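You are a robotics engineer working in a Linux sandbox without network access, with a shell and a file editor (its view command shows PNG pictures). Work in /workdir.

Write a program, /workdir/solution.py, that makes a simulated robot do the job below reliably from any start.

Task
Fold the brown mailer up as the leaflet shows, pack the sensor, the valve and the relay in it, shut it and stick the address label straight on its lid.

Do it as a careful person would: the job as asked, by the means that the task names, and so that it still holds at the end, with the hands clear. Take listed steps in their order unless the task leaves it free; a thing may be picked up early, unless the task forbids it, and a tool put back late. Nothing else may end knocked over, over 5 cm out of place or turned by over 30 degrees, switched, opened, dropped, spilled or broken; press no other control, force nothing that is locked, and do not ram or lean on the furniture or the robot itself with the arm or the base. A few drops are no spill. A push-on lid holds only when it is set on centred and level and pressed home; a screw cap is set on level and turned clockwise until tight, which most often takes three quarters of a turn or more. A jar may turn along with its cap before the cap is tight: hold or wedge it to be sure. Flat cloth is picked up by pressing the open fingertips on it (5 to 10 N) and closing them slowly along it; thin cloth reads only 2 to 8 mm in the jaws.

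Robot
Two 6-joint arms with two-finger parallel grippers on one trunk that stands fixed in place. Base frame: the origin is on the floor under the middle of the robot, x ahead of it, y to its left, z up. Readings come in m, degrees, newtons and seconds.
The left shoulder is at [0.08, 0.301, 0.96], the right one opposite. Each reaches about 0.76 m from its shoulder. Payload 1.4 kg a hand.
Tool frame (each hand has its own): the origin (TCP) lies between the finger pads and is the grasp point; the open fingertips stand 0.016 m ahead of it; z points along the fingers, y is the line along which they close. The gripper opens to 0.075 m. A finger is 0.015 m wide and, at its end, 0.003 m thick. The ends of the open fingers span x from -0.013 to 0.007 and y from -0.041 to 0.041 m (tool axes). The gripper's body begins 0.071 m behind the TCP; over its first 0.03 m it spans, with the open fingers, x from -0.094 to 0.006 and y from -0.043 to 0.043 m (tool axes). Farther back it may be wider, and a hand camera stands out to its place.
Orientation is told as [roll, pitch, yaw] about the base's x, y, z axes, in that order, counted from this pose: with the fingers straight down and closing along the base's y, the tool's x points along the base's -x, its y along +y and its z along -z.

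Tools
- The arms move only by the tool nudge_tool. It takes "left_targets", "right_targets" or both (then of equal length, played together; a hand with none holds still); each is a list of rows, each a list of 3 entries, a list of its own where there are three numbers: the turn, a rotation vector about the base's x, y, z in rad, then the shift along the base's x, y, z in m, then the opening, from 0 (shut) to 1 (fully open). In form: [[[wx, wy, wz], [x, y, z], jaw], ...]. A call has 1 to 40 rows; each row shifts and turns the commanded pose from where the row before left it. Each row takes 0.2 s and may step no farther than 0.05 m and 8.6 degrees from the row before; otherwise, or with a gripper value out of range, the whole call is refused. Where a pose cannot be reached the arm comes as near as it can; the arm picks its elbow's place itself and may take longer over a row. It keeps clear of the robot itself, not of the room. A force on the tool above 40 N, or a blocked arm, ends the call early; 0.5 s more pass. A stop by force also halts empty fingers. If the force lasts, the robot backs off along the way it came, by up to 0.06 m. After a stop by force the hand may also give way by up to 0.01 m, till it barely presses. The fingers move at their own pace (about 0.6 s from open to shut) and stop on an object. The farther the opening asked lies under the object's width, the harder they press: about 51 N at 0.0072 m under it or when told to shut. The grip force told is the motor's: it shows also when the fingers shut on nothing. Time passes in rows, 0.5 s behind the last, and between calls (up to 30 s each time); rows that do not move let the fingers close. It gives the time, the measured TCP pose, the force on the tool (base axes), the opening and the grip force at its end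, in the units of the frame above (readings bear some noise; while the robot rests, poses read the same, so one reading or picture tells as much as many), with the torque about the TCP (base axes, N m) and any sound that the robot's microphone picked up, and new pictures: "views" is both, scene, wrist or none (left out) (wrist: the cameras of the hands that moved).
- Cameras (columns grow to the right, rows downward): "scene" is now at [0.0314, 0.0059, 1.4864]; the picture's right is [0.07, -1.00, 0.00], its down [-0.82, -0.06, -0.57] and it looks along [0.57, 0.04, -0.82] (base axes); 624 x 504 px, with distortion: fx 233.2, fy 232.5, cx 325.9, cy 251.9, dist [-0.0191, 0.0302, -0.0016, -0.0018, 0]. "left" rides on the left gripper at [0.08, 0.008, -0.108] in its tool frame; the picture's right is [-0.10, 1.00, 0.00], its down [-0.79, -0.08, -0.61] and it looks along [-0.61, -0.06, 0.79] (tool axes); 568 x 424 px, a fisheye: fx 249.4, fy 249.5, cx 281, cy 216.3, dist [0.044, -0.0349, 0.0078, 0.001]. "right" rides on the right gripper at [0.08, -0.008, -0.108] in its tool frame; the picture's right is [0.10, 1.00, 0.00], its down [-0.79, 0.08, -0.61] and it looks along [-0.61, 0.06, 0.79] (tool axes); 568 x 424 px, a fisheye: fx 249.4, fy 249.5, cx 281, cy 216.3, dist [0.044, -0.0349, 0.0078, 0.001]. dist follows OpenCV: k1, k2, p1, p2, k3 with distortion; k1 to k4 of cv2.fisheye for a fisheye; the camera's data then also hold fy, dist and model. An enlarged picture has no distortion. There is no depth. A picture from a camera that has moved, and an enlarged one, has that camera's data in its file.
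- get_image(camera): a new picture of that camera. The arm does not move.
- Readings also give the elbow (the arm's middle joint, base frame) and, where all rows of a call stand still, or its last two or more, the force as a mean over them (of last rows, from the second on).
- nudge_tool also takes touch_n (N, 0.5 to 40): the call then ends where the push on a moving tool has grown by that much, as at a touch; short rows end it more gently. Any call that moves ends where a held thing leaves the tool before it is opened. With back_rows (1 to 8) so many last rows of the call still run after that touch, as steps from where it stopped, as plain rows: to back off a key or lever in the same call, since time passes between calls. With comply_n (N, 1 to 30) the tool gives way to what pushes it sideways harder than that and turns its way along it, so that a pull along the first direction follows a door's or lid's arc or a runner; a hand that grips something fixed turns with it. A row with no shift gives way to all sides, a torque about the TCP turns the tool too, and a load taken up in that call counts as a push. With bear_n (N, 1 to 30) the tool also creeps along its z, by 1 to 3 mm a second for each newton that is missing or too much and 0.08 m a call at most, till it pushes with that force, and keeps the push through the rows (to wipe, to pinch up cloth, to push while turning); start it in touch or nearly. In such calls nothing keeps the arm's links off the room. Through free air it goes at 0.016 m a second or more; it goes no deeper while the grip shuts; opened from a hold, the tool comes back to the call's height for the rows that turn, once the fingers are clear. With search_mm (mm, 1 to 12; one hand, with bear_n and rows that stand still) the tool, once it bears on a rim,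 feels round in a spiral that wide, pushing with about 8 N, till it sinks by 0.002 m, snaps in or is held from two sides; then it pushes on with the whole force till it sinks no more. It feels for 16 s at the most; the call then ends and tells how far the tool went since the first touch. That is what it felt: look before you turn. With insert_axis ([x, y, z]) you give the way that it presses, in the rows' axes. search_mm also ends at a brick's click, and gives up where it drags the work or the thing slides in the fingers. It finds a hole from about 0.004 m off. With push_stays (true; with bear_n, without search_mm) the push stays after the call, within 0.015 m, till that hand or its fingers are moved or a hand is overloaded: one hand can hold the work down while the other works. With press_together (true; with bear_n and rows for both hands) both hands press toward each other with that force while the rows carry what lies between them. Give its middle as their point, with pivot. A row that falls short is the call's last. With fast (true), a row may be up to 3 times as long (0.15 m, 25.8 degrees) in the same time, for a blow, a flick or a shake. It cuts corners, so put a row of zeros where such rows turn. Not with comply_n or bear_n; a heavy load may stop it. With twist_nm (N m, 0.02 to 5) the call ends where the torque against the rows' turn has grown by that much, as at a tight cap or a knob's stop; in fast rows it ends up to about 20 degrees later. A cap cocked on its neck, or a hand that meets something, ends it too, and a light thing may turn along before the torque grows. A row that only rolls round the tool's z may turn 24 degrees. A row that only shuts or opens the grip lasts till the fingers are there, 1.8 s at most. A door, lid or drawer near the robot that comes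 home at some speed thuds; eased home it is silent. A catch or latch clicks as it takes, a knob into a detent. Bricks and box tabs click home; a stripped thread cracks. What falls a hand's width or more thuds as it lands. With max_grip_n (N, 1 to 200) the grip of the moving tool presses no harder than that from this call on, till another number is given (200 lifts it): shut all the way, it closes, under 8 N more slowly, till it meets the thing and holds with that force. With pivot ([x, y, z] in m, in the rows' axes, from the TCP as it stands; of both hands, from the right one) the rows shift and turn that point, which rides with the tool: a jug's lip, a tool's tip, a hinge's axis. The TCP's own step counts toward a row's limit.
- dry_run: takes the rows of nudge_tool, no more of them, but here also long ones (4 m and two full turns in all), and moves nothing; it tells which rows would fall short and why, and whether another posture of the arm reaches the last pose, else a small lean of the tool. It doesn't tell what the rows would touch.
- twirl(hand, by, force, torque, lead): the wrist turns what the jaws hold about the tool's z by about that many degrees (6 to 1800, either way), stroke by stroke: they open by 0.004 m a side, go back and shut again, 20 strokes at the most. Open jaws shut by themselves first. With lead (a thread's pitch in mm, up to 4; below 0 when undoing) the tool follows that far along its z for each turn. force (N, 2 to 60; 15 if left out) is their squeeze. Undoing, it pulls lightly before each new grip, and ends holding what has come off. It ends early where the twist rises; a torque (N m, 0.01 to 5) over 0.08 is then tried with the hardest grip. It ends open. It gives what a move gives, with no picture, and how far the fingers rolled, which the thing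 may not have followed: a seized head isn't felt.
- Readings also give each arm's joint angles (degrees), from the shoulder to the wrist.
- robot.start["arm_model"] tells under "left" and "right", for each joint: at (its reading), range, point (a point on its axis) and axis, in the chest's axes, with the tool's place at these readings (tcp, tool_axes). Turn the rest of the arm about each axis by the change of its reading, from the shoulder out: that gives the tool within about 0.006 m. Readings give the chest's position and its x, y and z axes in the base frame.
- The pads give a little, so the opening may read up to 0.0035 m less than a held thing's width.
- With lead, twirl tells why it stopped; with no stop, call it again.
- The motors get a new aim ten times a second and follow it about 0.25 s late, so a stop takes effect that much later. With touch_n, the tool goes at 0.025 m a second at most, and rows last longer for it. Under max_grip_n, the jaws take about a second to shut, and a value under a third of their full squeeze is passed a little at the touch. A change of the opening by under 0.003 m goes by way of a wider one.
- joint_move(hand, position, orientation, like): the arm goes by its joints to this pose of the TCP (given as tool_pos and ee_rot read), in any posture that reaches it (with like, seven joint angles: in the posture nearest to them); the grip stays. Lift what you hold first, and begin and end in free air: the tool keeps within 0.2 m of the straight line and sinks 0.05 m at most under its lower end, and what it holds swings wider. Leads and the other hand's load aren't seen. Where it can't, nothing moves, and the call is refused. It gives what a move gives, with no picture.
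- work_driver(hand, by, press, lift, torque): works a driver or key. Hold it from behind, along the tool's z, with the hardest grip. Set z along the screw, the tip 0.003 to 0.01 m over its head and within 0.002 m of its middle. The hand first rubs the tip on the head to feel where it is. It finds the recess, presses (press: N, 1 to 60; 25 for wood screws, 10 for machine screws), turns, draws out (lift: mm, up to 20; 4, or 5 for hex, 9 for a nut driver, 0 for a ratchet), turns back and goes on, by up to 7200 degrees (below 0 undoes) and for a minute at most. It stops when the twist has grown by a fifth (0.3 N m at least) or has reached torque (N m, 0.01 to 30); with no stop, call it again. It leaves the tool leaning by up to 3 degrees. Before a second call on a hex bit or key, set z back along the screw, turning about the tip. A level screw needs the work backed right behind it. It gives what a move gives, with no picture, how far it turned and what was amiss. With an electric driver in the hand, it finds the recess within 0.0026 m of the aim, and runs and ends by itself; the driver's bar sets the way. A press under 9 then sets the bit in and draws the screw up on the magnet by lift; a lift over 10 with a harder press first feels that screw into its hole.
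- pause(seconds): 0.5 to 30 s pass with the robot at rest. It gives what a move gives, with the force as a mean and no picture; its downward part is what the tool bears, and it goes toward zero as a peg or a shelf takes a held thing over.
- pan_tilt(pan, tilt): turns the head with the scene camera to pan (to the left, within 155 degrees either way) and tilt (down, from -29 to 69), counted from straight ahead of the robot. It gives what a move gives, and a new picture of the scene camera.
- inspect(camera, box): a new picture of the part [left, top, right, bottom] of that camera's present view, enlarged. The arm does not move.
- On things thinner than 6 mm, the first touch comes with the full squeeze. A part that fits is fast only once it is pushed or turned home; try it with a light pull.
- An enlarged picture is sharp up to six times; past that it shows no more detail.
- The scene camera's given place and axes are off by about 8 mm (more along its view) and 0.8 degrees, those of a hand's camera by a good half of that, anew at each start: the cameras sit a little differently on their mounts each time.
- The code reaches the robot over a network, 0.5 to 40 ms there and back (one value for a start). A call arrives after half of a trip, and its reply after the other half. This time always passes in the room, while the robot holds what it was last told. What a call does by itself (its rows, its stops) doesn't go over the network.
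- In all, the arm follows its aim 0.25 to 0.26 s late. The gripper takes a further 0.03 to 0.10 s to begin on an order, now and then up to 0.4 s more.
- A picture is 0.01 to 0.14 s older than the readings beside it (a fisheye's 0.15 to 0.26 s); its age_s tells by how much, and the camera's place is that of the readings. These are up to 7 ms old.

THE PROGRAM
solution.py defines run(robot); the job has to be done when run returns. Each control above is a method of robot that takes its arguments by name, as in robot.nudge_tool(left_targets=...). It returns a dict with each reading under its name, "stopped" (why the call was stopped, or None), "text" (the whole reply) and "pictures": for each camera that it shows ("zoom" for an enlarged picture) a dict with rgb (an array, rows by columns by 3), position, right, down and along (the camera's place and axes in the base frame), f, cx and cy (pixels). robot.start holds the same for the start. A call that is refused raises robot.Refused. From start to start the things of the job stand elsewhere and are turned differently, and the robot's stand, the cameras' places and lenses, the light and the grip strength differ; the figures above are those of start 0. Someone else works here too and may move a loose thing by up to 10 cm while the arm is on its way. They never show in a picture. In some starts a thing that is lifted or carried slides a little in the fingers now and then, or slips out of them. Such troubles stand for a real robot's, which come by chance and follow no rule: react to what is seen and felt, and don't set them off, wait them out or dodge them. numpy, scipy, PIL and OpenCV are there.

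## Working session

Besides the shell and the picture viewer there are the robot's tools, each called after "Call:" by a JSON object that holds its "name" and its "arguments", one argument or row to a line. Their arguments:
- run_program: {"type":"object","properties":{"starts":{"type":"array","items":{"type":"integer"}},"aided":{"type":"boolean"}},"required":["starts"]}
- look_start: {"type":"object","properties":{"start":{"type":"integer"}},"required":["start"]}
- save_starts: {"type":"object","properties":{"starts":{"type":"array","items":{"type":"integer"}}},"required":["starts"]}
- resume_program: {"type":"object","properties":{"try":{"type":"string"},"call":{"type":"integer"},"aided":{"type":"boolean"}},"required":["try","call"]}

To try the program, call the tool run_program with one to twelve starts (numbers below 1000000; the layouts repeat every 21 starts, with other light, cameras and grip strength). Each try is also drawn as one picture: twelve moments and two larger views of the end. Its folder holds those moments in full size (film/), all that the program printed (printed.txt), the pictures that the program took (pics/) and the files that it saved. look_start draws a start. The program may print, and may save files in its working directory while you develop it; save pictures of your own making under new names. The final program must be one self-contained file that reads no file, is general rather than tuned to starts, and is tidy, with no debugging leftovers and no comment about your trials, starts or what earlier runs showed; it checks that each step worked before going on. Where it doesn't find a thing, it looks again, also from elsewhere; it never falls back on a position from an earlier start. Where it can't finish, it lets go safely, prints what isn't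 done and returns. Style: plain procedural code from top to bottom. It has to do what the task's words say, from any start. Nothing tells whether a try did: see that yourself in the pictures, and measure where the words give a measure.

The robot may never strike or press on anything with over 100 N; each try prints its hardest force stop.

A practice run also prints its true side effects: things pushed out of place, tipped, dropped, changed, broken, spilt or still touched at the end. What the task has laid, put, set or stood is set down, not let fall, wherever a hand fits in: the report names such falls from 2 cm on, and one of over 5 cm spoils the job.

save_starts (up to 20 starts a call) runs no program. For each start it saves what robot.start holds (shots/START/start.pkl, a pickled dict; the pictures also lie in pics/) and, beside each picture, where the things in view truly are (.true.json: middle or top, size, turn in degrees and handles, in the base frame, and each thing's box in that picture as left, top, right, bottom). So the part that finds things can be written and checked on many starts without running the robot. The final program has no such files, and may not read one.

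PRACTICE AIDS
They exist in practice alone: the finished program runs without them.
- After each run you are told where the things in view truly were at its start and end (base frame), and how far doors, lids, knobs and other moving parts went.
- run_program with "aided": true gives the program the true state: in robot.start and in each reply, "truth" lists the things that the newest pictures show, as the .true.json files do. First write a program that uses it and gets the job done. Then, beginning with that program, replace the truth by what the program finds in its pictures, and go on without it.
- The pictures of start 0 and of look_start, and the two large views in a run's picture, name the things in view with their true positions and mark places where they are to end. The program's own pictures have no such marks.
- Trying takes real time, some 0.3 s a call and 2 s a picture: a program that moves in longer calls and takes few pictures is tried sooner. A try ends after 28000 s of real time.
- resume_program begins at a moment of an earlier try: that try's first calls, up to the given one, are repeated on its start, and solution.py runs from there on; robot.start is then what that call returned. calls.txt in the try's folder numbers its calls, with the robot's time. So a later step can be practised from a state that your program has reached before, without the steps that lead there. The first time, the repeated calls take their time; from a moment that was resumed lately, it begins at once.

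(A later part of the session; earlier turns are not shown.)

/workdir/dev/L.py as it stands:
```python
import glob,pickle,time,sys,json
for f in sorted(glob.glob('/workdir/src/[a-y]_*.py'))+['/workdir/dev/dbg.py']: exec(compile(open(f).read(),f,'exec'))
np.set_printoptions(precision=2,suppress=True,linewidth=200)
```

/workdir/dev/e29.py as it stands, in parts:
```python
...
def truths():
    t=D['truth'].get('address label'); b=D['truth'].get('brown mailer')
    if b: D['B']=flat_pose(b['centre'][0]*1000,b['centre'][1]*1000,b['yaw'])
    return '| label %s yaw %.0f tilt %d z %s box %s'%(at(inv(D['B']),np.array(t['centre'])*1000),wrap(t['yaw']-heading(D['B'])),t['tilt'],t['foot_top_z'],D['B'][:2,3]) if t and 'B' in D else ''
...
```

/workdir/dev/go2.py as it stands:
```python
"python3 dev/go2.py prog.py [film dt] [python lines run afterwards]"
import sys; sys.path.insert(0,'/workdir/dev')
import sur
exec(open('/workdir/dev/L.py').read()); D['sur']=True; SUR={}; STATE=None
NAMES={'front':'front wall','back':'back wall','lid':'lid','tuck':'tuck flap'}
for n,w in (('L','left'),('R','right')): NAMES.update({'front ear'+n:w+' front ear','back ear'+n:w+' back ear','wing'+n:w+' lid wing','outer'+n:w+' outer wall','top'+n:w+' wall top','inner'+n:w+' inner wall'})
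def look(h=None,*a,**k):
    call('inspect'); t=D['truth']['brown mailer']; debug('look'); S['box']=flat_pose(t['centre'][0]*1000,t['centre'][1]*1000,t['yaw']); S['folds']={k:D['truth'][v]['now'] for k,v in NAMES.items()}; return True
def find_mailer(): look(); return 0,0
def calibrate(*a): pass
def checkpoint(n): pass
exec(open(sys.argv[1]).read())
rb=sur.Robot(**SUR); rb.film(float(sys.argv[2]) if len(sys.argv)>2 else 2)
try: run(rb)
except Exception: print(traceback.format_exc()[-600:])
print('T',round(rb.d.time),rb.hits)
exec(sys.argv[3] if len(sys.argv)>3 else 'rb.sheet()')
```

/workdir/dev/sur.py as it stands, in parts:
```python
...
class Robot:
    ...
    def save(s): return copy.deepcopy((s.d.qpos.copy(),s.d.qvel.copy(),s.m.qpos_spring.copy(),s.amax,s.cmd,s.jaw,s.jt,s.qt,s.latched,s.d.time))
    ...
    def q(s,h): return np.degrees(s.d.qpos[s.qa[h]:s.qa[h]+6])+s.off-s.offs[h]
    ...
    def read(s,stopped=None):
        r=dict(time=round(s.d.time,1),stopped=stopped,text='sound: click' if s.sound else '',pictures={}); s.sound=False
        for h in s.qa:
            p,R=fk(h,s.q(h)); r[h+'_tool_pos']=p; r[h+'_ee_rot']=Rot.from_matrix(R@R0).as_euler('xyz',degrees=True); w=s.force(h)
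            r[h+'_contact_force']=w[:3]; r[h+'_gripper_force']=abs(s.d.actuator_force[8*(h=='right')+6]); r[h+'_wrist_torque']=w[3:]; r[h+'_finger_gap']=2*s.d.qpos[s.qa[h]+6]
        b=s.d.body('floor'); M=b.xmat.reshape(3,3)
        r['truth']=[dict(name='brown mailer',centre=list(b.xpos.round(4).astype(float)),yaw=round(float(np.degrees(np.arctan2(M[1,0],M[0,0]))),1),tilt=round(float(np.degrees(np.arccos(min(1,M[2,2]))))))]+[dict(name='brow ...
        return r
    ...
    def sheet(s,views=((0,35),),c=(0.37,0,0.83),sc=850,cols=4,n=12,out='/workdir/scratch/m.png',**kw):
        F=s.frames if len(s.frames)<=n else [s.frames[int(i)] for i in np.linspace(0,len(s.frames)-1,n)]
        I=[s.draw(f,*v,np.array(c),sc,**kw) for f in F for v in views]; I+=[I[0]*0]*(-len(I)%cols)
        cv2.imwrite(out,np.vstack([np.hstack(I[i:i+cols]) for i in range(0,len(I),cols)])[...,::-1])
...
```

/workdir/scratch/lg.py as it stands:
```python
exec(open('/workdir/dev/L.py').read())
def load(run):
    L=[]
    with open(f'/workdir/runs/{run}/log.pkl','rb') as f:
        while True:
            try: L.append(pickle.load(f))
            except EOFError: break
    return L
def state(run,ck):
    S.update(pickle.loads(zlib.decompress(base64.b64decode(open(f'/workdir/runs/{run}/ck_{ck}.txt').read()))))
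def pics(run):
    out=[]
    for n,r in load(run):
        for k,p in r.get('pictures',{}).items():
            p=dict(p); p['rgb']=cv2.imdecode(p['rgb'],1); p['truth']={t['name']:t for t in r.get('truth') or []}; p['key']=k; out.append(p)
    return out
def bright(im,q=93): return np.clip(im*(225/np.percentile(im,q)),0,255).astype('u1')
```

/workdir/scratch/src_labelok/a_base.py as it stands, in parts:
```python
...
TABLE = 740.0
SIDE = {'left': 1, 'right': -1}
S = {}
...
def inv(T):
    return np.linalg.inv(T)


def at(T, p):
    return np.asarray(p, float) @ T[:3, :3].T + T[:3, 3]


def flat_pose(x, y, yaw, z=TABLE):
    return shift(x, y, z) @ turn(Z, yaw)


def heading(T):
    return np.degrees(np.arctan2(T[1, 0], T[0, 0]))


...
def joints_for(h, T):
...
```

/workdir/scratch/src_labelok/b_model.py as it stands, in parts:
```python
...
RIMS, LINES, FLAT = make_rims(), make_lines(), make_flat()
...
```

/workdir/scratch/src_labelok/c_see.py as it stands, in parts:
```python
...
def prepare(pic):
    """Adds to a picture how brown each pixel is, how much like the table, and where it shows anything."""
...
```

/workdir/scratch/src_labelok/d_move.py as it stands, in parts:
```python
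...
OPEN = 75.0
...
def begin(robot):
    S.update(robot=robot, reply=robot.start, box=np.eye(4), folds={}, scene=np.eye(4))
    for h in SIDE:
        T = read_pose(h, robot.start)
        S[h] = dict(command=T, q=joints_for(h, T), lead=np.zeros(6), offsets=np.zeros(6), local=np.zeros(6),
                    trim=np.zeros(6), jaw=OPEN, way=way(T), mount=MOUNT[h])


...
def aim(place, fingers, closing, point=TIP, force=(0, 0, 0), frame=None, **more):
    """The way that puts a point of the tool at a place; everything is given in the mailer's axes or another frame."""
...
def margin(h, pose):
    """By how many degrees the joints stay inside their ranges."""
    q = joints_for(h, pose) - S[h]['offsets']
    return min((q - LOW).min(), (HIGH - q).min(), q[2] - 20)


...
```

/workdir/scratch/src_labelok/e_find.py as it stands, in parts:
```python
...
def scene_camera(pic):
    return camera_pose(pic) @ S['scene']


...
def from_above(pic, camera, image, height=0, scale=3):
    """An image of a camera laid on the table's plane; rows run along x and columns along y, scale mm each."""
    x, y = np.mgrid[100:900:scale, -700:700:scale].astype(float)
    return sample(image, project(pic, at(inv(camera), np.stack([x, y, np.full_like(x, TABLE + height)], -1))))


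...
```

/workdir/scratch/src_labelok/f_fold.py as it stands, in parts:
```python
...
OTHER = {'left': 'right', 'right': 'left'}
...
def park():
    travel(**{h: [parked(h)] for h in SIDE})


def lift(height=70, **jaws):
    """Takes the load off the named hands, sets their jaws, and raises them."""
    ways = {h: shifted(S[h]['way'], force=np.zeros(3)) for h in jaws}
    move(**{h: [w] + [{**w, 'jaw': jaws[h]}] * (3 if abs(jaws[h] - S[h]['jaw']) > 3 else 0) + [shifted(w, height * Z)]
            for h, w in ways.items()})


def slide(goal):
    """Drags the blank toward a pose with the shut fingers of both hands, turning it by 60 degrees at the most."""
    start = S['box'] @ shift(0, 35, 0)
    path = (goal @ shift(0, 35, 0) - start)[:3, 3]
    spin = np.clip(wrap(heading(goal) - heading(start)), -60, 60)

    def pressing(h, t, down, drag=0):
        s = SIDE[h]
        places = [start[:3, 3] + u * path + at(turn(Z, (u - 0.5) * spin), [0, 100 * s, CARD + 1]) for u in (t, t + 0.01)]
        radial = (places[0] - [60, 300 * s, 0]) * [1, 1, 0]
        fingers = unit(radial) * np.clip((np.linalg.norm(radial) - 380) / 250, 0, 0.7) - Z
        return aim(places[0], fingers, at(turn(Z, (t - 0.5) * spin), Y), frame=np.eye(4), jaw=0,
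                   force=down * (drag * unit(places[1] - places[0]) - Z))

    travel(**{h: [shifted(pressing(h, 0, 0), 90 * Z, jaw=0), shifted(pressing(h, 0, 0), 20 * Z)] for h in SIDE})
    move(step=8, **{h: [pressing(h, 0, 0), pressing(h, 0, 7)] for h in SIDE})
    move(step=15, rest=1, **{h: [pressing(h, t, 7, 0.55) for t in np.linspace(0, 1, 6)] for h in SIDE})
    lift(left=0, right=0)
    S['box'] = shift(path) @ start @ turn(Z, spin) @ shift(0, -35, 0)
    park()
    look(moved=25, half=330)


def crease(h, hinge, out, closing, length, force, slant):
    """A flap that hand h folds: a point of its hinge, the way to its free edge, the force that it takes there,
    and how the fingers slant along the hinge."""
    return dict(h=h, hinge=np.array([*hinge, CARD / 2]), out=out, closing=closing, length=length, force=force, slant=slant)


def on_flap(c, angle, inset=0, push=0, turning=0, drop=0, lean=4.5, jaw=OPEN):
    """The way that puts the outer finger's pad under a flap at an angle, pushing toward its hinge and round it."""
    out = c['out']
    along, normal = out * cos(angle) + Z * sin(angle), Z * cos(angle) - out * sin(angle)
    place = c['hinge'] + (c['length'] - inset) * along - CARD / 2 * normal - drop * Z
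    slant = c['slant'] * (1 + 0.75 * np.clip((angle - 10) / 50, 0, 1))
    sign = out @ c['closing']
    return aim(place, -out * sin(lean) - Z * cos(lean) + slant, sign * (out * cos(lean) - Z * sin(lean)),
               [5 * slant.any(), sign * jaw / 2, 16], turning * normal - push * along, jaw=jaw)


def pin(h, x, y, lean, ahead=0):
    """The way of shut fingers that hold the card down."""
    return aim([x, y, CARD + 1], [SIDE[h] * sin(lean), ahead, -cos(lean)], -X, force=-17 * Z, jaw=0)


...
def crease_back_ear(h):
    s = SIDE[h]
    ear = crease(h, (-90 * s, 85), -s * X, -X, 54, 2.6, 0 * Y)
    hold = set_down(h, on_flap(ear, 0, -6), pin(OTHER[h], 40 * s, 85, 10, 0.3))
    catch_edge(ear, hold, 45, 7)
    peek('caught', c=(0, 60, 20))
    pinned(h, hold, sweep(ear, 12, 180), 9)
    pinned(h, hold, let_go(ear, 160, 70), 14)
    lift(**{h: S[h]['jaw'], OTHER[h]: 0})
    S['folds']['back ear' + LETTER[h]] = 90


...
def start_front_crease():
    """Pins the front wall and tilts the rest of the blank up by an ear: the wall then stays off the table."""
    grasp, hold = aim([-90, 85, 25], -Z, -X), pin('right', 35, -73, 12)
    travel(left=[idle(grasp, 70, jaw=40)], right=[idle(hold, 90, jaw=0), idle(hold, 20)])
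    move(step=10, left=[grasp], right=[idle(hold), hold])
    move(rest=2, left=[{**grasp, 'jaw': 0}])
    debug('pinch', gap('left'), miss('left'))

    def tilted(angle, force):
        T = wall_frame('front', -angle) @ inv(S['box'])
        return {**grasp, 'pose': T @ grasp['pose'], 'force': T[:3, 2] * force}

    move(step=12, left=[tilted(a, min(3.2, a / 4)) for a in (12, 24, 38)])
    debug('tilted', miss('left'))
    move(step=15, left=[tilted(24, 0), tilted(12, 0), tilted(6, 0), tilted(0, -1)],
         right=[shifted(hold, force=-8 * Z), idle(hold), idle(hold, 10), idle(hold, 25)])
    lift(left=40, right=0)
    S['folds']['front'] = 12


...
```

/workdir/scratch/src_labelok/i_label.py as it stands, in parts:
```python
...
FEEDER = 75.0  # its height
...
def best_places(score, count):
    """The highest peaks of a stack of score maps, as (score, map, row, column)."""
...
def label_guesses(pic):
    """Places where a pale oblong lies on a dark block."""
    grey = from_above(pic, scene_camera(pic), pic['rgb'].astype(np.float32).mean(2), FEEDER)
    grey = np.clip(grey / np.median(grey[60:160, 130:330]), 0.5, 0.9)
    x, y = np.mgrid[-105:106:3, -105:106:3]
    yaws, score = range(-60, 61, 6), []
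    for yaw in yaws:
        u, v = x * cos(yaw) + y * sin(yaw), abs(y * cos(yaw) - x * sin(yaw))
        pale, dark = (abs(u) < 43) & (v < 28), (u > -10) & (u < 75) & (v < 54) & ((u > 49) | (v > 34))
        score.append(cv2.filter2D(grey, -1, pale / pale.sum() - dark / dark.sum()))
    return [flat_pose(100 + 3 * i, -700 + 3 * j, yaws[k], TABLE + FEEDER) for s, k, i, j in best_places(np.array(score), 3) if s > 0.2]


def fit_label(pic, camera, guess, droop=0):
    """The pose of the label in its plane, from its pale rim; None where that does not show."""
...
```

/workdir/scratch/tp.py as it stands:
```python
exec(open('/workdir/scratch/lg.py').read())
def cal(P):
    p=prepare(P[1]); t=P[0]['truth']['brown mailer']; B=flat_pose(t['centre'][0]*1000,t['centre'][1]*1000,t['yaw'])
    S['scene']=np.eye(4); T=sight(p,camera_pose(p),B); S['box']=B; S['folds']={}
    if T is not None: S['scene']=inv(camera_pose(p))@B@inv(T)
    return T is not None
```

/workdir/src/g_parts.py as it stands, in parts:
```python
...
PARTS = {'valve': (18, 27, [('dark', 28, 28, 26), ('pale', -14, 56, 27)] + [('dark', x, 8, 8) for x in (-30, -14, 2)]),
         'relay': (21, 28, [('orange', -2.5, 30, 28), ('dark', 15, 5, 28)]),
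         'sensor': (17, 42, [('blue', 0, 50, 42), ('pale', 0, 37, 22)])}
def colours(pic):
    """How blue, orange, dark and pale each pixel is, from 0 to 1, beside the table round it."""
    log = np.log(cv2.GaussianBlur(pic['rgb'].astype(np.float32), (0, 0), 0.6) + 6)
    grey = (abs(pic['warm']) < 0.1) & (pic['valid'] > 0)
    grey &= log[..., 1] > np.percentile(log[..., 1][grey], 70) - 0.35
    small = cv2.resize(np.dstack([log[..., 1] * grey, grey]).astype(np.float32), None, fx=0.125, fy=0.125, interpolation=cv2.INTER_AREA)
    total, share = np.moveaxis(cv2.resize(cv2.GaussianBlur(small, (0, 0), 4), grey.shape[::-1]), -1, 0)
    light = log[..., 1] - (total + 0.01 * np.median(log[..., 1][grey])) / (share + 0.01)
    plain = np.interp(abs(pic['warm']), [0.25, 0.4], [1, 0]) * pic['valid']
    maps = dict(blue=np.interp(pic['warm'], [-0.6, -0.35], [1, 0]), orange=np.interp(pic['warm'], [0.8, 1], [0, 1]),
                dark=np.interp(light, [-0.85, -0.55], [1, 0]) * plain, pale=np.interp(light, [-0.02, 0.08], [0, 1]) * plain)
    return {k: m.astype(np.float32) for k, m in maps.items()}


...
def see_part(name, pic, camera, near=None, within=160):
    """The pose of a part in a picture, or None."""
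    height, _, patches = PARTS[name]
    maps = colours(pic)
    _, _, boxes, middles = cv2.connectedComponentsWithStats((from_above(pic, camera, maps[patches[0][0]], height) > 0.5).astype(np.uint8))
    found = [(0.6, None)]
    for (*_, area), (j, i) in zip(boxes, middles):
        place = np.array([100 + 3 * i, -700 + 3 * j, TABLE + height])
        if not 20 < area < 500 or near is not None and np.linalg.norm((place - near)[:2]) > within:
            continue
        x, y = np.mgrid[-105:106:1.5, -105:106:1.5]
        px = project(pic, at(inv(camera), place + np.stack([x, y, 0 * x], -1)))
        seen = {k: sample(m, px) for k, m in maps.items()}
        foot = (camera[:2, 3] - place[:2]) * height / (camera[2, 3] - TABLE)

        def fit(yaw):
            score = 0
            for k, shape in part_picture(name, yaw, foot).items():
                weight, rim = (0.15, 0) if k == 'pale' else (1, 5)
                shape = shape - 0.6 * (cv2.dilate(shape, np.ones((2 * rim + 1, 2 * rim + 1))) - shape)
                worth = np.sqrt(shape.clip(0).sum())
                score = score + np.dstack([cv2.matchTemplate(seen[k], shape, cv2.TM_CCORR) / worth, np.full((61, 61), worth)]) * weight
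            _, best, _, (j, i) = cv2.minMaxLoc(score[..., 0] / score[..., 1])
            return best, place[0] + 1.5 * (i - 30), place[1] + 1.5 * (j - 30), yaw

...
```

```bash
cd /workdir; python3 - <<'E'
s=open('src/g_parts.py').read()
s=s.replace("orange=np.interp(pic['warm'], [0.8, 1], [0, 1]),","orange=np.interp(redder, [0.24, 0.31], [0, 1]),")
s=s.replace("    plain = np.interp(abs(pic['warm'])","    redder = log[..., 0] - log[..., 1]\n    redder = (redder - np.median(redder[grey])) * pic['valid']\n    plain = np.interp(abs(pic['warm'])")
s=s.replace("np.interp(light, [-0.02, 0.08], [0, 1])","np.interp(light, [-0.2, 0.05], [0, 1])")
s=s.replace("[-0.85, -0.55]","[-0.8, -0.5]")
s=s.replace("if not 20 < area < 500 or near","if not 20 < area < 500 or not on_table(place, -10) or near")
s=s.replace("(0.15, 0) if k == 'pale' else (1, 5)","(0.4, 0) if k == 'pale' else (1, 4)")
s=s.replace("found = [(0.6, None)]","found = [(0.5, None)]")
s='''# ---------------------------------------------------------------- the table

def cell(p):
    """The row and column of places in a picture from above."""
    return tuple(np.moveaxis(np.clip((np.asarray(p)[..., :2] - (100, -700)) / 3, 0, (266, 466)).round().astype(int), -1, 0))


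def blank_outline(pose):
    return at(pose, np.vstack([points[0][::3] for points, _ in RIMS.values()]))


def spots(places, radius):
    """A picture from above of all that is near some places."""
    free = np.ones((267, 467), np.uint8)
    free[cell(places)] = 0
    return 3 * cv2.distanceTransform(free, cv2.DIST_L2, 5) < radius


def find_table():
    """The table's front and left edge: the first straight borders outward from the blank."""
    log = np.log(from_above(S['view'], scene_camera(S['view']), S['view']['rgb'][..., 0].astype(np.float32)) + 6)
    log = np.ma.array(log, mask=spots(blank_outline(S['box']), 65))
    row, column = cell(at(S['box'], [0, 50, 0]))

    def border(strip):
        step = abs(np.ma.median(strip[2:] - strip[:-2], 1).filled(0))
        return 3 * np.argmax(np.r_[step, 1] > 0.1)

    S['front'] = 100 + 3 * (row + 30) - border(log[row + 30::-1, max(column - 130, 0):column + 150])
    first = cell([S['front'] + 30, 0])[0]
    S['edge'] = -700 + 3 * column + border(log[first:first + 150, column:].T)


def on_table(place, inside):
    return S['front'] + inside < place[0] < S['front'] + 680 and S['edge'] - 1070 + inside < place[1] < S['edge'] - inside


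def map_room(parts):
    """How far each place is from the things on the table that are neither the blank nor a part."""
    log = np.log(from_above(S['view'], scene_camera(S['view']), S['view']['rgb'].astype(np.float32).mean(2)) + 6)
    busy = abs(cv2.GaussianBlur(log, (0, 0), 1) - cv2.GaussianBlur(log, (0, 0), 2.5)) > 0.05
    x, y = np.mgrid[100:900:3, -700:700:3]
    busy &= (x > S['front'] + 20) & (y < S['edge'] - 20) & (y > S['edge'] - 1040)
    floor = np.mgrid[-230:231:6, -124:300:6].reshape(2, -1).T
    floor = np.c_[floor, 0 * floor[:, 0]][FLAT[floor[:, 1] + 150, floor[:, 0] + 250] > 0]
    busy &= ~spots(at(S['box'], floor), 20) & ~spots([p[:3, 3] for p in parts], 70)
    S['room'] = 3 * cv2.distanceTransform((~busy).astype(np.uint8), cv2.DIST_L2, 5)


'''+s
open('src/g_parts.py','w').write(s)
E
cat > scratch/t.py <<'E'
exec(open('/workdir/scratch/tp.py').read())
I=[]
for n in range(12):
    P=pics(f'057_start{n}'); ok=cal(P); p=prepare(P[2]); out=[]; t0=time.time(); S['view']=prepare(P[0]); find_table(); FF=[]
    for k in PARTS:
        log=[]; debug=lambda *a: log.append(a[2])
        F=see_part(k,p,scene_camera(p)); t=P[0]['truth'][k]; T=flat_pose(t['centre'][0]*1000,t['centre'][1]*1000,t['yaw']); FF.append(T)
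        out.append('%s %s %s'%(k,F is not None and np.r_[(inv(T)@F)[:2,3],heading(inv(T)@F)].round(0),np.round(sorted(log)[::-1][:3],2).tolist()))
    map_room(FF); G=label_guesses(S['view']); t=P[0]['truth']['address label']; T=flat_pose(t['centre'][0]*1000,t['centre'][1]*1000,t['yaw']+90,815)
    debug=lambda *a:0; F=fit_label(P[7],scene_camera(P[7]),G[0]) if G else None
    print(n,S['front'],S['edge'],*out,len(G),[np.r_[(inv(T)@F)[:2,3],heading(inv(T)@F)].round(0) for F in G[:1]+[F] if F is not None])
    im=bright(from_above(S['view'],scene_camera(S['view']),S['view']['rgb'])).copy(); im[S['room']==0]=(255,0,0); r,c=cell([S['front'],S['edge']]); im[r,:c]=(0,255,0); im[r:,c]=(0,255,0); I.append(im[::-1,::-1].copy())
sheet(I,4,390)
E
python3 scratch/t.py
```

```text
0 247 575 valve [-0. -2. -1.] [0.64, 0.41, 0.36] relay [-2. -1. -4.] [0.77, 0.3] sensor [  -5.   -0. -177.] [0.6] 3 [array([ 0., -0.,  3.]), array([-3., -1., -0.])]
1 253 524 valve [3. 1. 2.] [0.72, 0.43, 0.43] relay [ 0. -2. -1.] [0.68] sensor [  -5.    0. -178.] [0.66, 0.25] 3 [array([-680.,  580.,  -38.])]
2 253 569 valve [ 1. -3. -1.] [0.71, 0.35, 0.3] relay [-2. -3. -2.] [0.77, 0.19] sensor [  -7.   -0. -179.] [0.59] 3 [array([4., 2., 2.]), array([ 0., -0.,  0.])]
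3 244 191 valve False [0.36] relay False [] sensor False [] 3 [array([ 7., -4., -0.]), array([ 3., -4., -0.])]
4 253 422 valve [ 2.  1. -2.] [0.7, 0.35, 0.3] relay [ 0. -1. -1.] [0.77] sensor [-3.  0. -3.] [0.71] 3 [array([-2.,  0.,  3.]), array([-2.,  1., -1.])]
5 199 374 valve [ 2. -0. -2.] [0.68, 0.38, 0.37] relay [-3.  2. -2.] [0.72] sensor [ -8.  -0. 178.] [0.72] 3 [array([ 5.,  0., -0.]), array([-1.,  0., -1.])]
6 253 422 valve [0. 3. 3.] [0.68, 0.61, 0.43] relay [2. 0. 3.] [0.63] sensor [  -8.    3. -179.] [0.67, 0.3] 3 [array([ 6.,  1., -1.]), array([2., 0., 0.])]
7 205 521 valve [-3.  0. -1.] [0.67, 0.43, 0.43] relay [-1. -1.  2.] [0.71] sensor [-6.  1.  1.] [0.68, 0.25] 3 [array([ 1., -2.,  0.]), array([ 0., -1.,  0.])]
8 295 422 valve [-0.  2.  2.] [0.66, 0.41] relay [-3. -1. -1.] [0.73] sensor [ -8.  -1. 176.] [0.67] 3 [array([ 1.,  4., -1.]), array([-2.,  3., -1.])]
9 247 374 valve [-1. -1. -2.] [0.69, 0.34, 0.34] relay [-4. -1.  3.] [0.71] sensor [-8. -2.  4.] [0.63] 3 [array([5., 0., 3.]), array([ 1.,  1., -0.])]
10 355 524 valve [ 0.  1. -2.] [0.64, 0.36] relay [-2. -1. -4.] [0.8] sensor [-7.  2. -0.] [0.73] 3 [array([-2.,  1., -2.]), array([-3., -0., -0.])]
11 247 422 valve [-1.  1.  2.] [0.69, 0.44, 0.41] relay [ 1.  4. -3.] [0.66] sensor [-9.  2. -1.] [0.65] 3 [array([-0., -2., -1.]), array([-3., -2., -1.])]
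```

View /workdir/scratch/m.png

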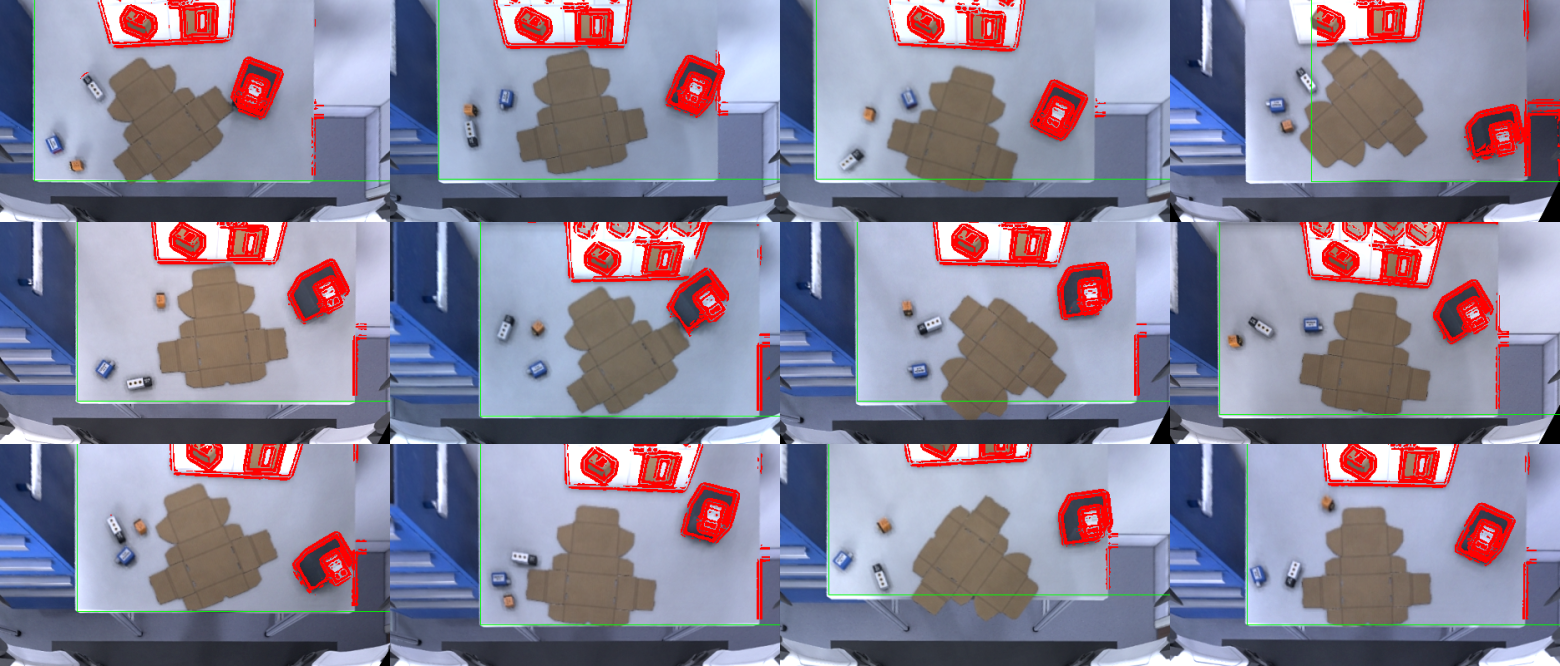

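```bash
cd /workdir; python3 - <<'E'
s=open('src/g_parts.py').read()
s=s.replace("        step = abs(np.ma.median(strip[2:] - strip[:-2], 1).filled(0))\n","        step = strip[2:] - strip[:-2]\n        step = abs(np.ma.median(step, 1).filled(0)) * (step.count(1) > 70)\n")
s=s.replace("S['edge'] - 1070 + inside","S['edge'] - 1000 + inside").replace("(y > S['edge'] - 1040)","(y > S['edge'] - 970)")
open('src/g_parts.py','w').write(s)
s=open('src/i_label.py').read()
s=s.replace("""    return [flat_pose(100 + 3 * i, -700 + 3 * j, yaws[k], TABLE + FEEDER) for s, k, i, j in best_places(np.array(score), 3) if s > 0.2]""",
"""    guesses = [flat_pose(100 + 3 * i, -700 + 3 * j, yaws[k], TABLE + FEEDER) for s, k, i, j in best_places(np.array(score), 12) if s > 0.2]
    return [guess for guess in guesses if on_table(guess[:3, 3], 0)][:2]""")
open('src/i_label.py','w').write(s)
E
python3 scratch/t.py | sed -E 's/valve.*\] ([0-9] \[arr)/\1/'; ls -t dev/e2[0-5].py; cat dev/e21.py dev/e22.py dev/e23.py dev/e24.py dev/e25.py | cut -c1-260; grep -n "class Robot" -A32 dev/sur.py | cut -c1-220
```

```text
0 247 575 2 [array([ 0., -0.,  3.]), array([-3., -1., -0.])]
1 253 524 2 [array([ 3.,  4., -2.]), array([ 2.,  2., -0.])]
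2 253 569 2 [array([4., 2., 2.]), array([ 0., -0.,  0.])]
3 244 422 2 [array([ 7., -4., -0.]), array([ 3., -4., -0.])]
4 253 422 2 [array([-2.,  0.,  3.]), array([-2.,  1., -1.])]
5 199 374 2 [array([ 5.,  0., -0.]), array([-1.,  0., -1.])]
6 253 422 2 [array([ 6.,  1., -1.]), array([2., 0., 0.])]
7 205 521 2 [array([ 1., -2.,  0.]), array([ 0., -1.,  0.])]
8 295 422 2 [array([ 1.,  4., -1.]), array([-2.,  3., -1.])]
9 247 374 2 [array([5., 0., 3.]), array([ 1.,  1., -0.])]
10 355 524 2 [array([-2.,  1., -2.]), array([-3., -0., -0.])]
11 247 422 2 [array([-0., -2., -1.]), array([-3., -2., -1.])]
dev/e24.py
dev/e25.py
dev/e23.py
dev/e22.py
dev/e21.py
dev/e20.py
SUR=dict(pose=(0.395,0.0,-83),angles={'front wall':86,'left back ear':90,'right back ear':90,'left front ear':90,'right front ear':90,'left outer wall':42})
def run(robot):
    if STATE: restore(robot)
    else: begin(robot); look(); park()
    hold=raise_back('right'); checkpoint('held')
    roll_side('left',hold); park(); look(moved=10,unsure={'back':5}); checkpoint('one')
    if S['folds']['back']<70: return
    roll_side('right',crease_side('right')); park(); look(moved=10,unsure={'back':5}); checkpoint('two')
SUR=dict(pose=(0.395,0.0,-83),angles={'front wall':86,'left back ear':90,'right back ear':90,'left front ear':90,'right front ear':90,'left outer wall':42})
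def run(robot):
    if STATE: restore(robot); hold=S['right']['way']
    else: begin(robot); look(); park(); hold=raise_back('right')
    roll_side('left',hold); park(); look(moved=10,unsure={'back':5}); checkpoint('one')
SUR=dict(pose=(0.395,0.0,-86),angles={'front wall':88,'back wall':86,'left back ear':90,'right back ear':90,'left front ear':90,'right front ear':90,'left outer wall':90,'left wall top':90,'left inner wall':90})
def press_side(h):
    top = aim([-87.5 * SIDE[h], 0, 69], -Z, SIDE[h] * Y, jaw=56)
    travel(**{h: [shifted(top, [-30*SIDE[h], -20, 90], jaw=56), shifted(top, 12 * Z)]})
    settle(h, close=1)
    for f in (3, 7, 14):
        said = move(step=6, rest=1, **{h: [shifted(top, force=-f * Z)]})
        rep(h, said if 'click' in said else ''); peek('pressed %d' % f, c=(-60*SIDE[h],0,40), half=120)
    move(step=15, **{h: [idle(top), idle(top, 15), shifted(top, [-30*SIDE[h], -30, 70])]})
def run(robot):
    if STATE: restore(robot)
    else: begin(robot); look(); park()
    press_side('left'); park(); peek('one',c=(-60,0,40), half=120)
    checkpoint('pressed')
    hold=crease_side('right')
    roll_side('right',hold); park(); look(moved=10,unsure={'back':5}); 
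    press_side('right'); park(); look(moved=10,unsure={'back':5}); checkpoint('two')
A={'front wall':90,'back wall':84}
for n in('left','right'): A.update({n+' '+k:90 for k in('back ear','front ear','outer wall','wall top','inner wall')})
SUR=dict(pose=(0.395,0.0,-89),angles=A,mu_f=0.8)
def run(robot):
    if STATE: restore(robot)
    else: begin(robot); look(); park()
    look(moved=4,unsure={'back':3,'lid':3})
    hold=crease_wings(); checkpoint('wings')
    bend_tuck(hold); look(moved=6,unsure={'lid':4,'tuck':6}); checkpoint('bent')
    shut_lid(); park(); peek('end')
A={'front wall':90,'back wall':84}
for n in('left','right'): A.update({n+' '+k:90 for k in('back ear','front ear','outer wall','wall top','inner wall')}); A[n+' lid wing']=93
SUR=dict(pose=(0.39,0.0,-88),angles=A)
def run(robot):
    if STATE: restore(robot)
    else: begin(robot); look(); park()
    bend_tuck(); checkpoint('bent')
    shut_lid(); park(); peek('end')
33:class Robot:
34-    Refused=Refused
35-    def __init__(s,pose=(0.37,0,-90),k=0.0075,mu_t=0.47,mu_f=1.0,mu_c=0.35,offs=None,angles={},q0=None,dens=0.5,parts=(),imp=100):
36-        s.mesh=[]; s.col=[]
37-        def geom(V,col,extra='',name=None):
38-            s.mesh.append(np.array(V,float)/1000); s.col.append(col); i=len(s.mesh)-1
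39-            return f'<geom type="mesh" mesh="m{i}" name="{name or "g"}#{i}" {extra}/>'
40-        def arm(h):
41-            g=K['SIGN'][h]; ct='contype="%d" conaffinity="%d" priority="2" friction="%g 0.005 0.0001" condim="4"'%((2,5,mu_f) if g>0 else (4,3,mu_f))
42-            J=lambda i,ax:f'<joint name="{h}{i}" axis="{fmt(ax)}" damping="{KD[i]}" frictionloss="{FR[i]}" armature="{0.03 if i<3 else 0.004}" solreffriction="0.004 1" solimpfriction="0.99 0.999 0.001"/>'
43-            Bd=lambda p,m:f'<body pos="{fmt(np.array(p)/1000)}" gravcomp="1">'+f'<inertial pos="0 0 0" mass="{m}" diaginertia="0.002 0.002 0.002"/>'
44-            dk,wh=(70,70,80),(225,225,235)
45-            x=Bd((60,300*g,960),0.3)+J(0,(0,0,-g))+Bd((20,0,0),0.8)+J(1,(0,1,0))+geom(cyl((0,0,0),(0,0,264),38),wh,ct,h+' upper')
46-            x+=Bd((0,0,264),1.0)+J(2,(0,1,0))+geom(cyl((40,0,55),(245,0,60),32),wh,ct,h+' forearm')
47-            x+=Bd((245,0,60),0.5)+J(3,(0,1,0))+geom(cyl((0,-35,0),(0,35,0),32),dk,ct,h+' j4')+geom(cyl((JM[0],0,-74),(JM[1],0,-74),32),dk,ct,h+' j5')+geom(cyl((10,0,0),(JM[0]+15,0,-60),26),dk,ct,h+' j45')
48-            x+=Bd((0,0,-74),0.35)+J(4,(g,0,0))+Bd((0,0,0),0.4)+J(5,(0,0,g))
49-            x+=f'<body name="{h}tcp" pos="{fmt(R0@[0.044,0,0.1663])}" quat="{quat(R0)}" gravcomp="1"><inertial pos="-0.04 0 -0.1" mass="0.4" diaginertia="0.001 0.001 0.001"/>'
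50-            x+=geom(cyl((-44,0,-84),(-44,0,-192),31),dk,ct,h+' wrist')+geom(box(-96,7,-45,45,-84,-62),dk,ct,h+' palm')+geom(box(-94,-72,-17,17,-110,-84),dk,ct,h+' palm2')
51-            x+=geom(cyl((75,0,-120),(102,0,-120),14,6),(60,60,160),ct,h+' cam')+geom(box(0,80,-5,5,-126,-118),(60,60,160),ct,h+' post')
52-            for f in(1,-1):
53-                x+=f'<body gravcomp="1"><inertial pos="0 0 -0.03" mass="0.06" diaginertia="1e-4 1e-4 1e-4"/><joint name="{h}f{f}" type="slide" axis="0 {f} 0" damping="60" armature="0.5" range="0 0.0375"/>'
54-                for a,b in zip(FSEC,FSEC[1:]): x+=geom(np.array(a+b)*[1,f,1],(50,50,55) if f>0 else (100,60,60),ct,h+(' tip' if a is FSEC[0] else ' finger'))
55-                x+='</body>'
56-            return x+'</body>'*7
57-        def pan(name):
58-            n,par,o,ax,w,polys=next(p for p in PAN if p[0]==name)
59-            x=f'<body name="{n}" pos="{pose[0]} {pose[1]} 0.7415" euler="0 0 {np.radians(pose[2])}"><freejoint/>' if par is None else f'<body name="{n}"><joint name="{n}" pos="{o[0]/1000} {o[1]/1000} 0" axis="{ax[0]} 
60-            for pl in polys: x+=geom([(a,b,z) for a,b in pl for z in(-1.5,1.5)],(190,150,100),f'density="{dens/0.003}" contype="1" conaffinity="15" friction="{mu_c}"',n)
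61-            return x+''.join(pan(p[0]) for p in PAN if p[1]==name)+'</body>'
62-        JM=(30,92)
63-        body=arm('left')+arm('right')+pan('floor')
64-        for nm,size,p,yaw,col in parts:
65-            body+=f'<body name="{nm}" pos="{p[0]} {p[1]} {0.74+size[2]/2000}" euler="0 0 {np.radians(yaw)}"><freejoint/>'+geom(box(-size[0]/2,size[0]/2,-size[1]/2,size[1]/2,-size[2]/2,size[2]/2),col,'mass="0.04" conty
```

```bash
cd /workdir; cat > dev/t31.py <<'E'
import os
x0,y0,first=eval(os.environ.get('O',"(395,0,'left')"))
SUR=dict(pose=(x0/1000,y0/1000,-90),mu_f=1.0,mu_c=0.45)
HP=np.array([(x,s*y,z) for s in(1,-1) for x,y,z in[(6,2,16),(-6,2,16),(6,7,-8),(-27,7,-8),(6,15,-24),(-43,15,-24),(6,29,-46),(-72,29,-46)]])
BP=np.array([(x,y,z) for x in(-96,7) for y in(-45,45) for z in(-62,-84)]+[(100,0,-120),(88,0,-106),(-44,0,-190)])
ENV=[]; MIN={}; STEP=['']
_cf=command_for
def command_for(h,w):
    T=_cf(h,w); p=at(inv(S['box'])@w['pose'],np.vstack([HP+np.sign(HP[:,1:2])*[0,S[h]['jaw']/2,0],BP])); ENV.append(p)
    k=(STEP[0],h); q=joints_for(h,w['pose']); m=margin(h,w['pose'])
    if m<MIN.get(k,(9,))[0]: MIN[k]=(round(m),q.round().astype(int).tolist())
    return T
def do(f,*a):
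    STEP[0]=f.__name__+str([x for x in a if isinstance(x,str)]); n=len(rb.hits); r=f(*a); print('>>',STEP[0],round(rb.d.time),list(rb.hits)[n:]); return r
def run(robot):
    g=OTHER[first]
    begin(robot); look(); park()
    do(crease_back_ear,'left'); do(start_front_crease); park(); look(); do(crease_front); park(); look()
    do(crease_back_ear,'right'); do(crease_front_ear,'left'); do(crease_front_ear,'right'); park(); look()
    do(crease_side,first); lift(**{first:OPEN,g:36}); park(); look()
    hold=do(raise_back,g); do(roll_side,first,hold); park(); look(); do(press_side,first); park(); look()
    do(roll_side,g,do(crease_side,g)); park(); look(); do(press_side,g); park(); look()
E
cat > scratch/after.py <<'E'
print('>>',truths()); print('>>',MIN); np.save('/workdir/scratch/env_%d_%d.npy'%(x0,y0),np.vstack(ENV))
E
for o in "(395,0,'left')" "(433,0,'left')"; do (O=$o python3 dev/go2.py dev/t31.py 50 "exec(open('/workdir/scratch/after.py').read())" | grep -e '^>>' -e Fail -e Error | cut -c1-900 > "scratch/o_$o.txt") & done; time wait; cat scratch/o_*left*.txt
```

```text
>> crease_back_ear['left'] 30 []
>> start_front_crease[] 44 ['left back ear / left finger']
>> crease_front[] 77 []
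>> crease_back_ear['right'] 109 []
>> crease_front_ear['left'] 129 ['front wall / right finger']
>> crease_front_ear['right'] 151 ['front wall / left finger']
>> crease_side['left'] 173 ['left finger / left inner wall']
>> raise_back['right'] 220 ['right back ear / right finger']
>> roll_side['left'] 241 ['left finger / left outer wall']
>> press_side['left'] 257 []
>> crease_side['right'] 280 ['right finger / right inner wall']
>> roll_side['right'] 300 ['right finger / right outer wall', 'GUARD left j5/right j5']
>> press_side['right'] 314 []
>> | front=90 back=81 Lfrontear=90 Lbackear=90 Louter=90 Lwalltop=90 Linner=90 Rfrontear=90 Rbackear=90 Router=90 Rwalltop=90 Rinner=90 box[0. 0. 2.] y-0 t0
>> {('start_front_crease[]', 'left'): (8, [24, 64, 36, 80, 90, 24])}
>> crease_back_ear['left'] 33 ['LIMIT left q4', 'LIMIT left q3']
>> start_front_crease[] 48 ['left back ear / left finger', 'right outer wall / right palm']
>> crease_front[] 81 []
>> crease_back_ear['right'] 117 ['LIMIT right q4', 'LIMIT right q3']
>> crease_front_ear['left'] 138 ['front wall / right finger']
>> crease_front_ear['right'] 159 ['front wall / left finger']
>> crease_side['left'] 181 ['left finger / left inner wall']
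>> raise_back['right'] 246 ['right back ear / right finger']
>> roll_side['left'] 268 ['left finger / left outer wall']
>> press_side['left'] 283 []
>> crease_side['right'] 306 ['right finger / right inner wall']
>> roll_side['right'] 327 ['right finger / right outer wall']
>> press_side['right'] 340 []
>> | front=90 back=81 Lfrontear=90 Lbackear=90 Louter=90 Lwalltop=90 Linner=90 Rfrontear=90 Rbackear=90 Router=90 Rwalltop=90 Rinner=90 box[0. 0. 2.] y-0 t0
>> {("crease_back_ear['left']", 'left'): (-6, [17, 74, 14, 87, 73, 18]), ('start_front_crease[]', 'left'): (-6, [23, 76, 14, 90, 90, 23]), ("crease_back_ear['right']", 'right'): (-6, [18, 74, 14, 86, 73, 19]), ("crease_front_ear['left']", 'right'): (-1, [19, 71, 19, 84, 73, 15]), ("raise_back['right']", 'right'): (4, [25, 75, 24, 77, 92, 24])}
real	0m55.886s
user	1m45.213s
sys	0m0.179s
```

```bash
cd /workdir; python3 - <<'E'
import numpy as np
P=np.load('scratch/env_395_0.npy')
for z in(30,90):
    Q=P[P[:,2]<z]; print(z,[(y,int(abs(Q[(Q[:,1]>=y)&(Q[:,1]<y+30),0]).max())) for y in range(-150,240,30) if ((Q[:,1]>=y)&(Q[:,1]<y+30)).any()])
s=open('src/f_fold.py').read()
s=s.replace('''def slide(goal):''','''def stretch(h, x, y):
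    """How far the fingers have to slant ahead, as a tangent, for the hand to reach down to a place on the mailer."""
    return np.clip((np.linalg.norm(at(S['box'], [x, y, 0])[:2] - [60, 300 * SIDE[h]]) - 490) / 170, 0, 0.6)


def slide(goal):''')
s=s.replace("ear = crease(h, (-90 * s, 85), -s * X, -X, 54, 2.6, 0 * Y)","ear = crease(h, (-90 * s, 85), -s * X, -X, 54, 2.6, 0.7 * stretch(h, -50 * s, 85) * Y)")
s=s.replace("pin(OTHER[h], 40 * s, 85, 10, 0.3))","pin(OTHER[h], 40 * s, 85, 10, 0.3 + stretch(OTHER[h], 60 * s, 60)))")
s=s.replace("grasp, hold = aim([-90, 85, 25], -Z, -X)","grasp, hold = aim([-90, 85, 25], stretch('left', -75, 95) * Y - Z, -X)")
s=s.replace("[5 * slant.any(), sign","[min(5, 30 * np.linalg.norm(slant)), sign")
open('src/f_fold.py','w').write(s)
E
for o in "(395,110,'right')" "(433,-60,'left')"; do (O=$o python3 dev/go2.py dev/t31.py 50 "exec(open('/workdir/scratch/after.py').read())" | grep -e '^>>' -e Fail -e Error | grep -v '\[\]$' | cut -c1-900 > "scratch/p_$o.txt") & done; wait; cat scratch/p_*.txt
```

```text
30 [(-150, 48), (-120, 38), (-90, 46), (-60, 46), (-30, 282), (0, 110), (30, 81), (60, 167), (90, 167), (120, 110)]
90 [(-150, 90), (-120, 169), (-90, 200), (-60, 322), (-30, 337), (0, 282), (30, 307), (60, 351), (90, 167), (120, 179), (150, 199), (180, 184)]
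>> crease_back_ear['left'] 30 ['BLOCK right']
>> start_front_crease[] 45 ['left back ear / left finger']
>> crease_front_ear['left'] 131 ['front wall / right finger']
>> crease_front_ear['right'] 153 ['front wall / left finger']
>> crease_side['right'] 179 ['right finger / right inner wall']
>> roll_side['right'] 248 ['right finger / right outer wall']
>> crease_side['left'] 285 ['left tip / right palm']
>> roll_side['left'] 305 ['left finger / left inner wall', 'left finger / left outer wall']
>> | front=90 back=81 Lfrontear=90 Lbackear=90 Louter=90 Lwalltop=90 Linner=90 Rfrontear=90 Rbackear=90 Router=90 Rwalltop=90 Rinner=90 box[0. 0. 2.] y-0 t0
>> {}
>> start_front_crease[] 45 ['left back ear / left finger']
>> crease_back_ear['right'] 112 ['front wall / left cam', 'BLOCK left']
>> crease_front_ear['left'] 132 ['front wall / right finger']
>> crease_front_ear['right'] 151 ['front wall / left finger']
>> crease_side['left'] 174 ['left finger / left inner wall']
>> raise_back['right'] 222 ['right back ear / right finger']
>> roll_side['left'] 244 ['left finger / left outer wall']
>> crease_side['right'] 279 ['left palm / right tip']
>> roll_side['right'] 300 ['right finger / right inner wall', 'right finger / right outer wall']
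>> | front=89 back=81 Lfrontear=90 Lbackear=90 Louter=90 Lwalltop=90 Linner=90 Rfrontear=90 Rbackear=90 Router=90 Rwalltop=90 Rinner=90 box[0. 0. 2.] y-0 t0
>> {}
```

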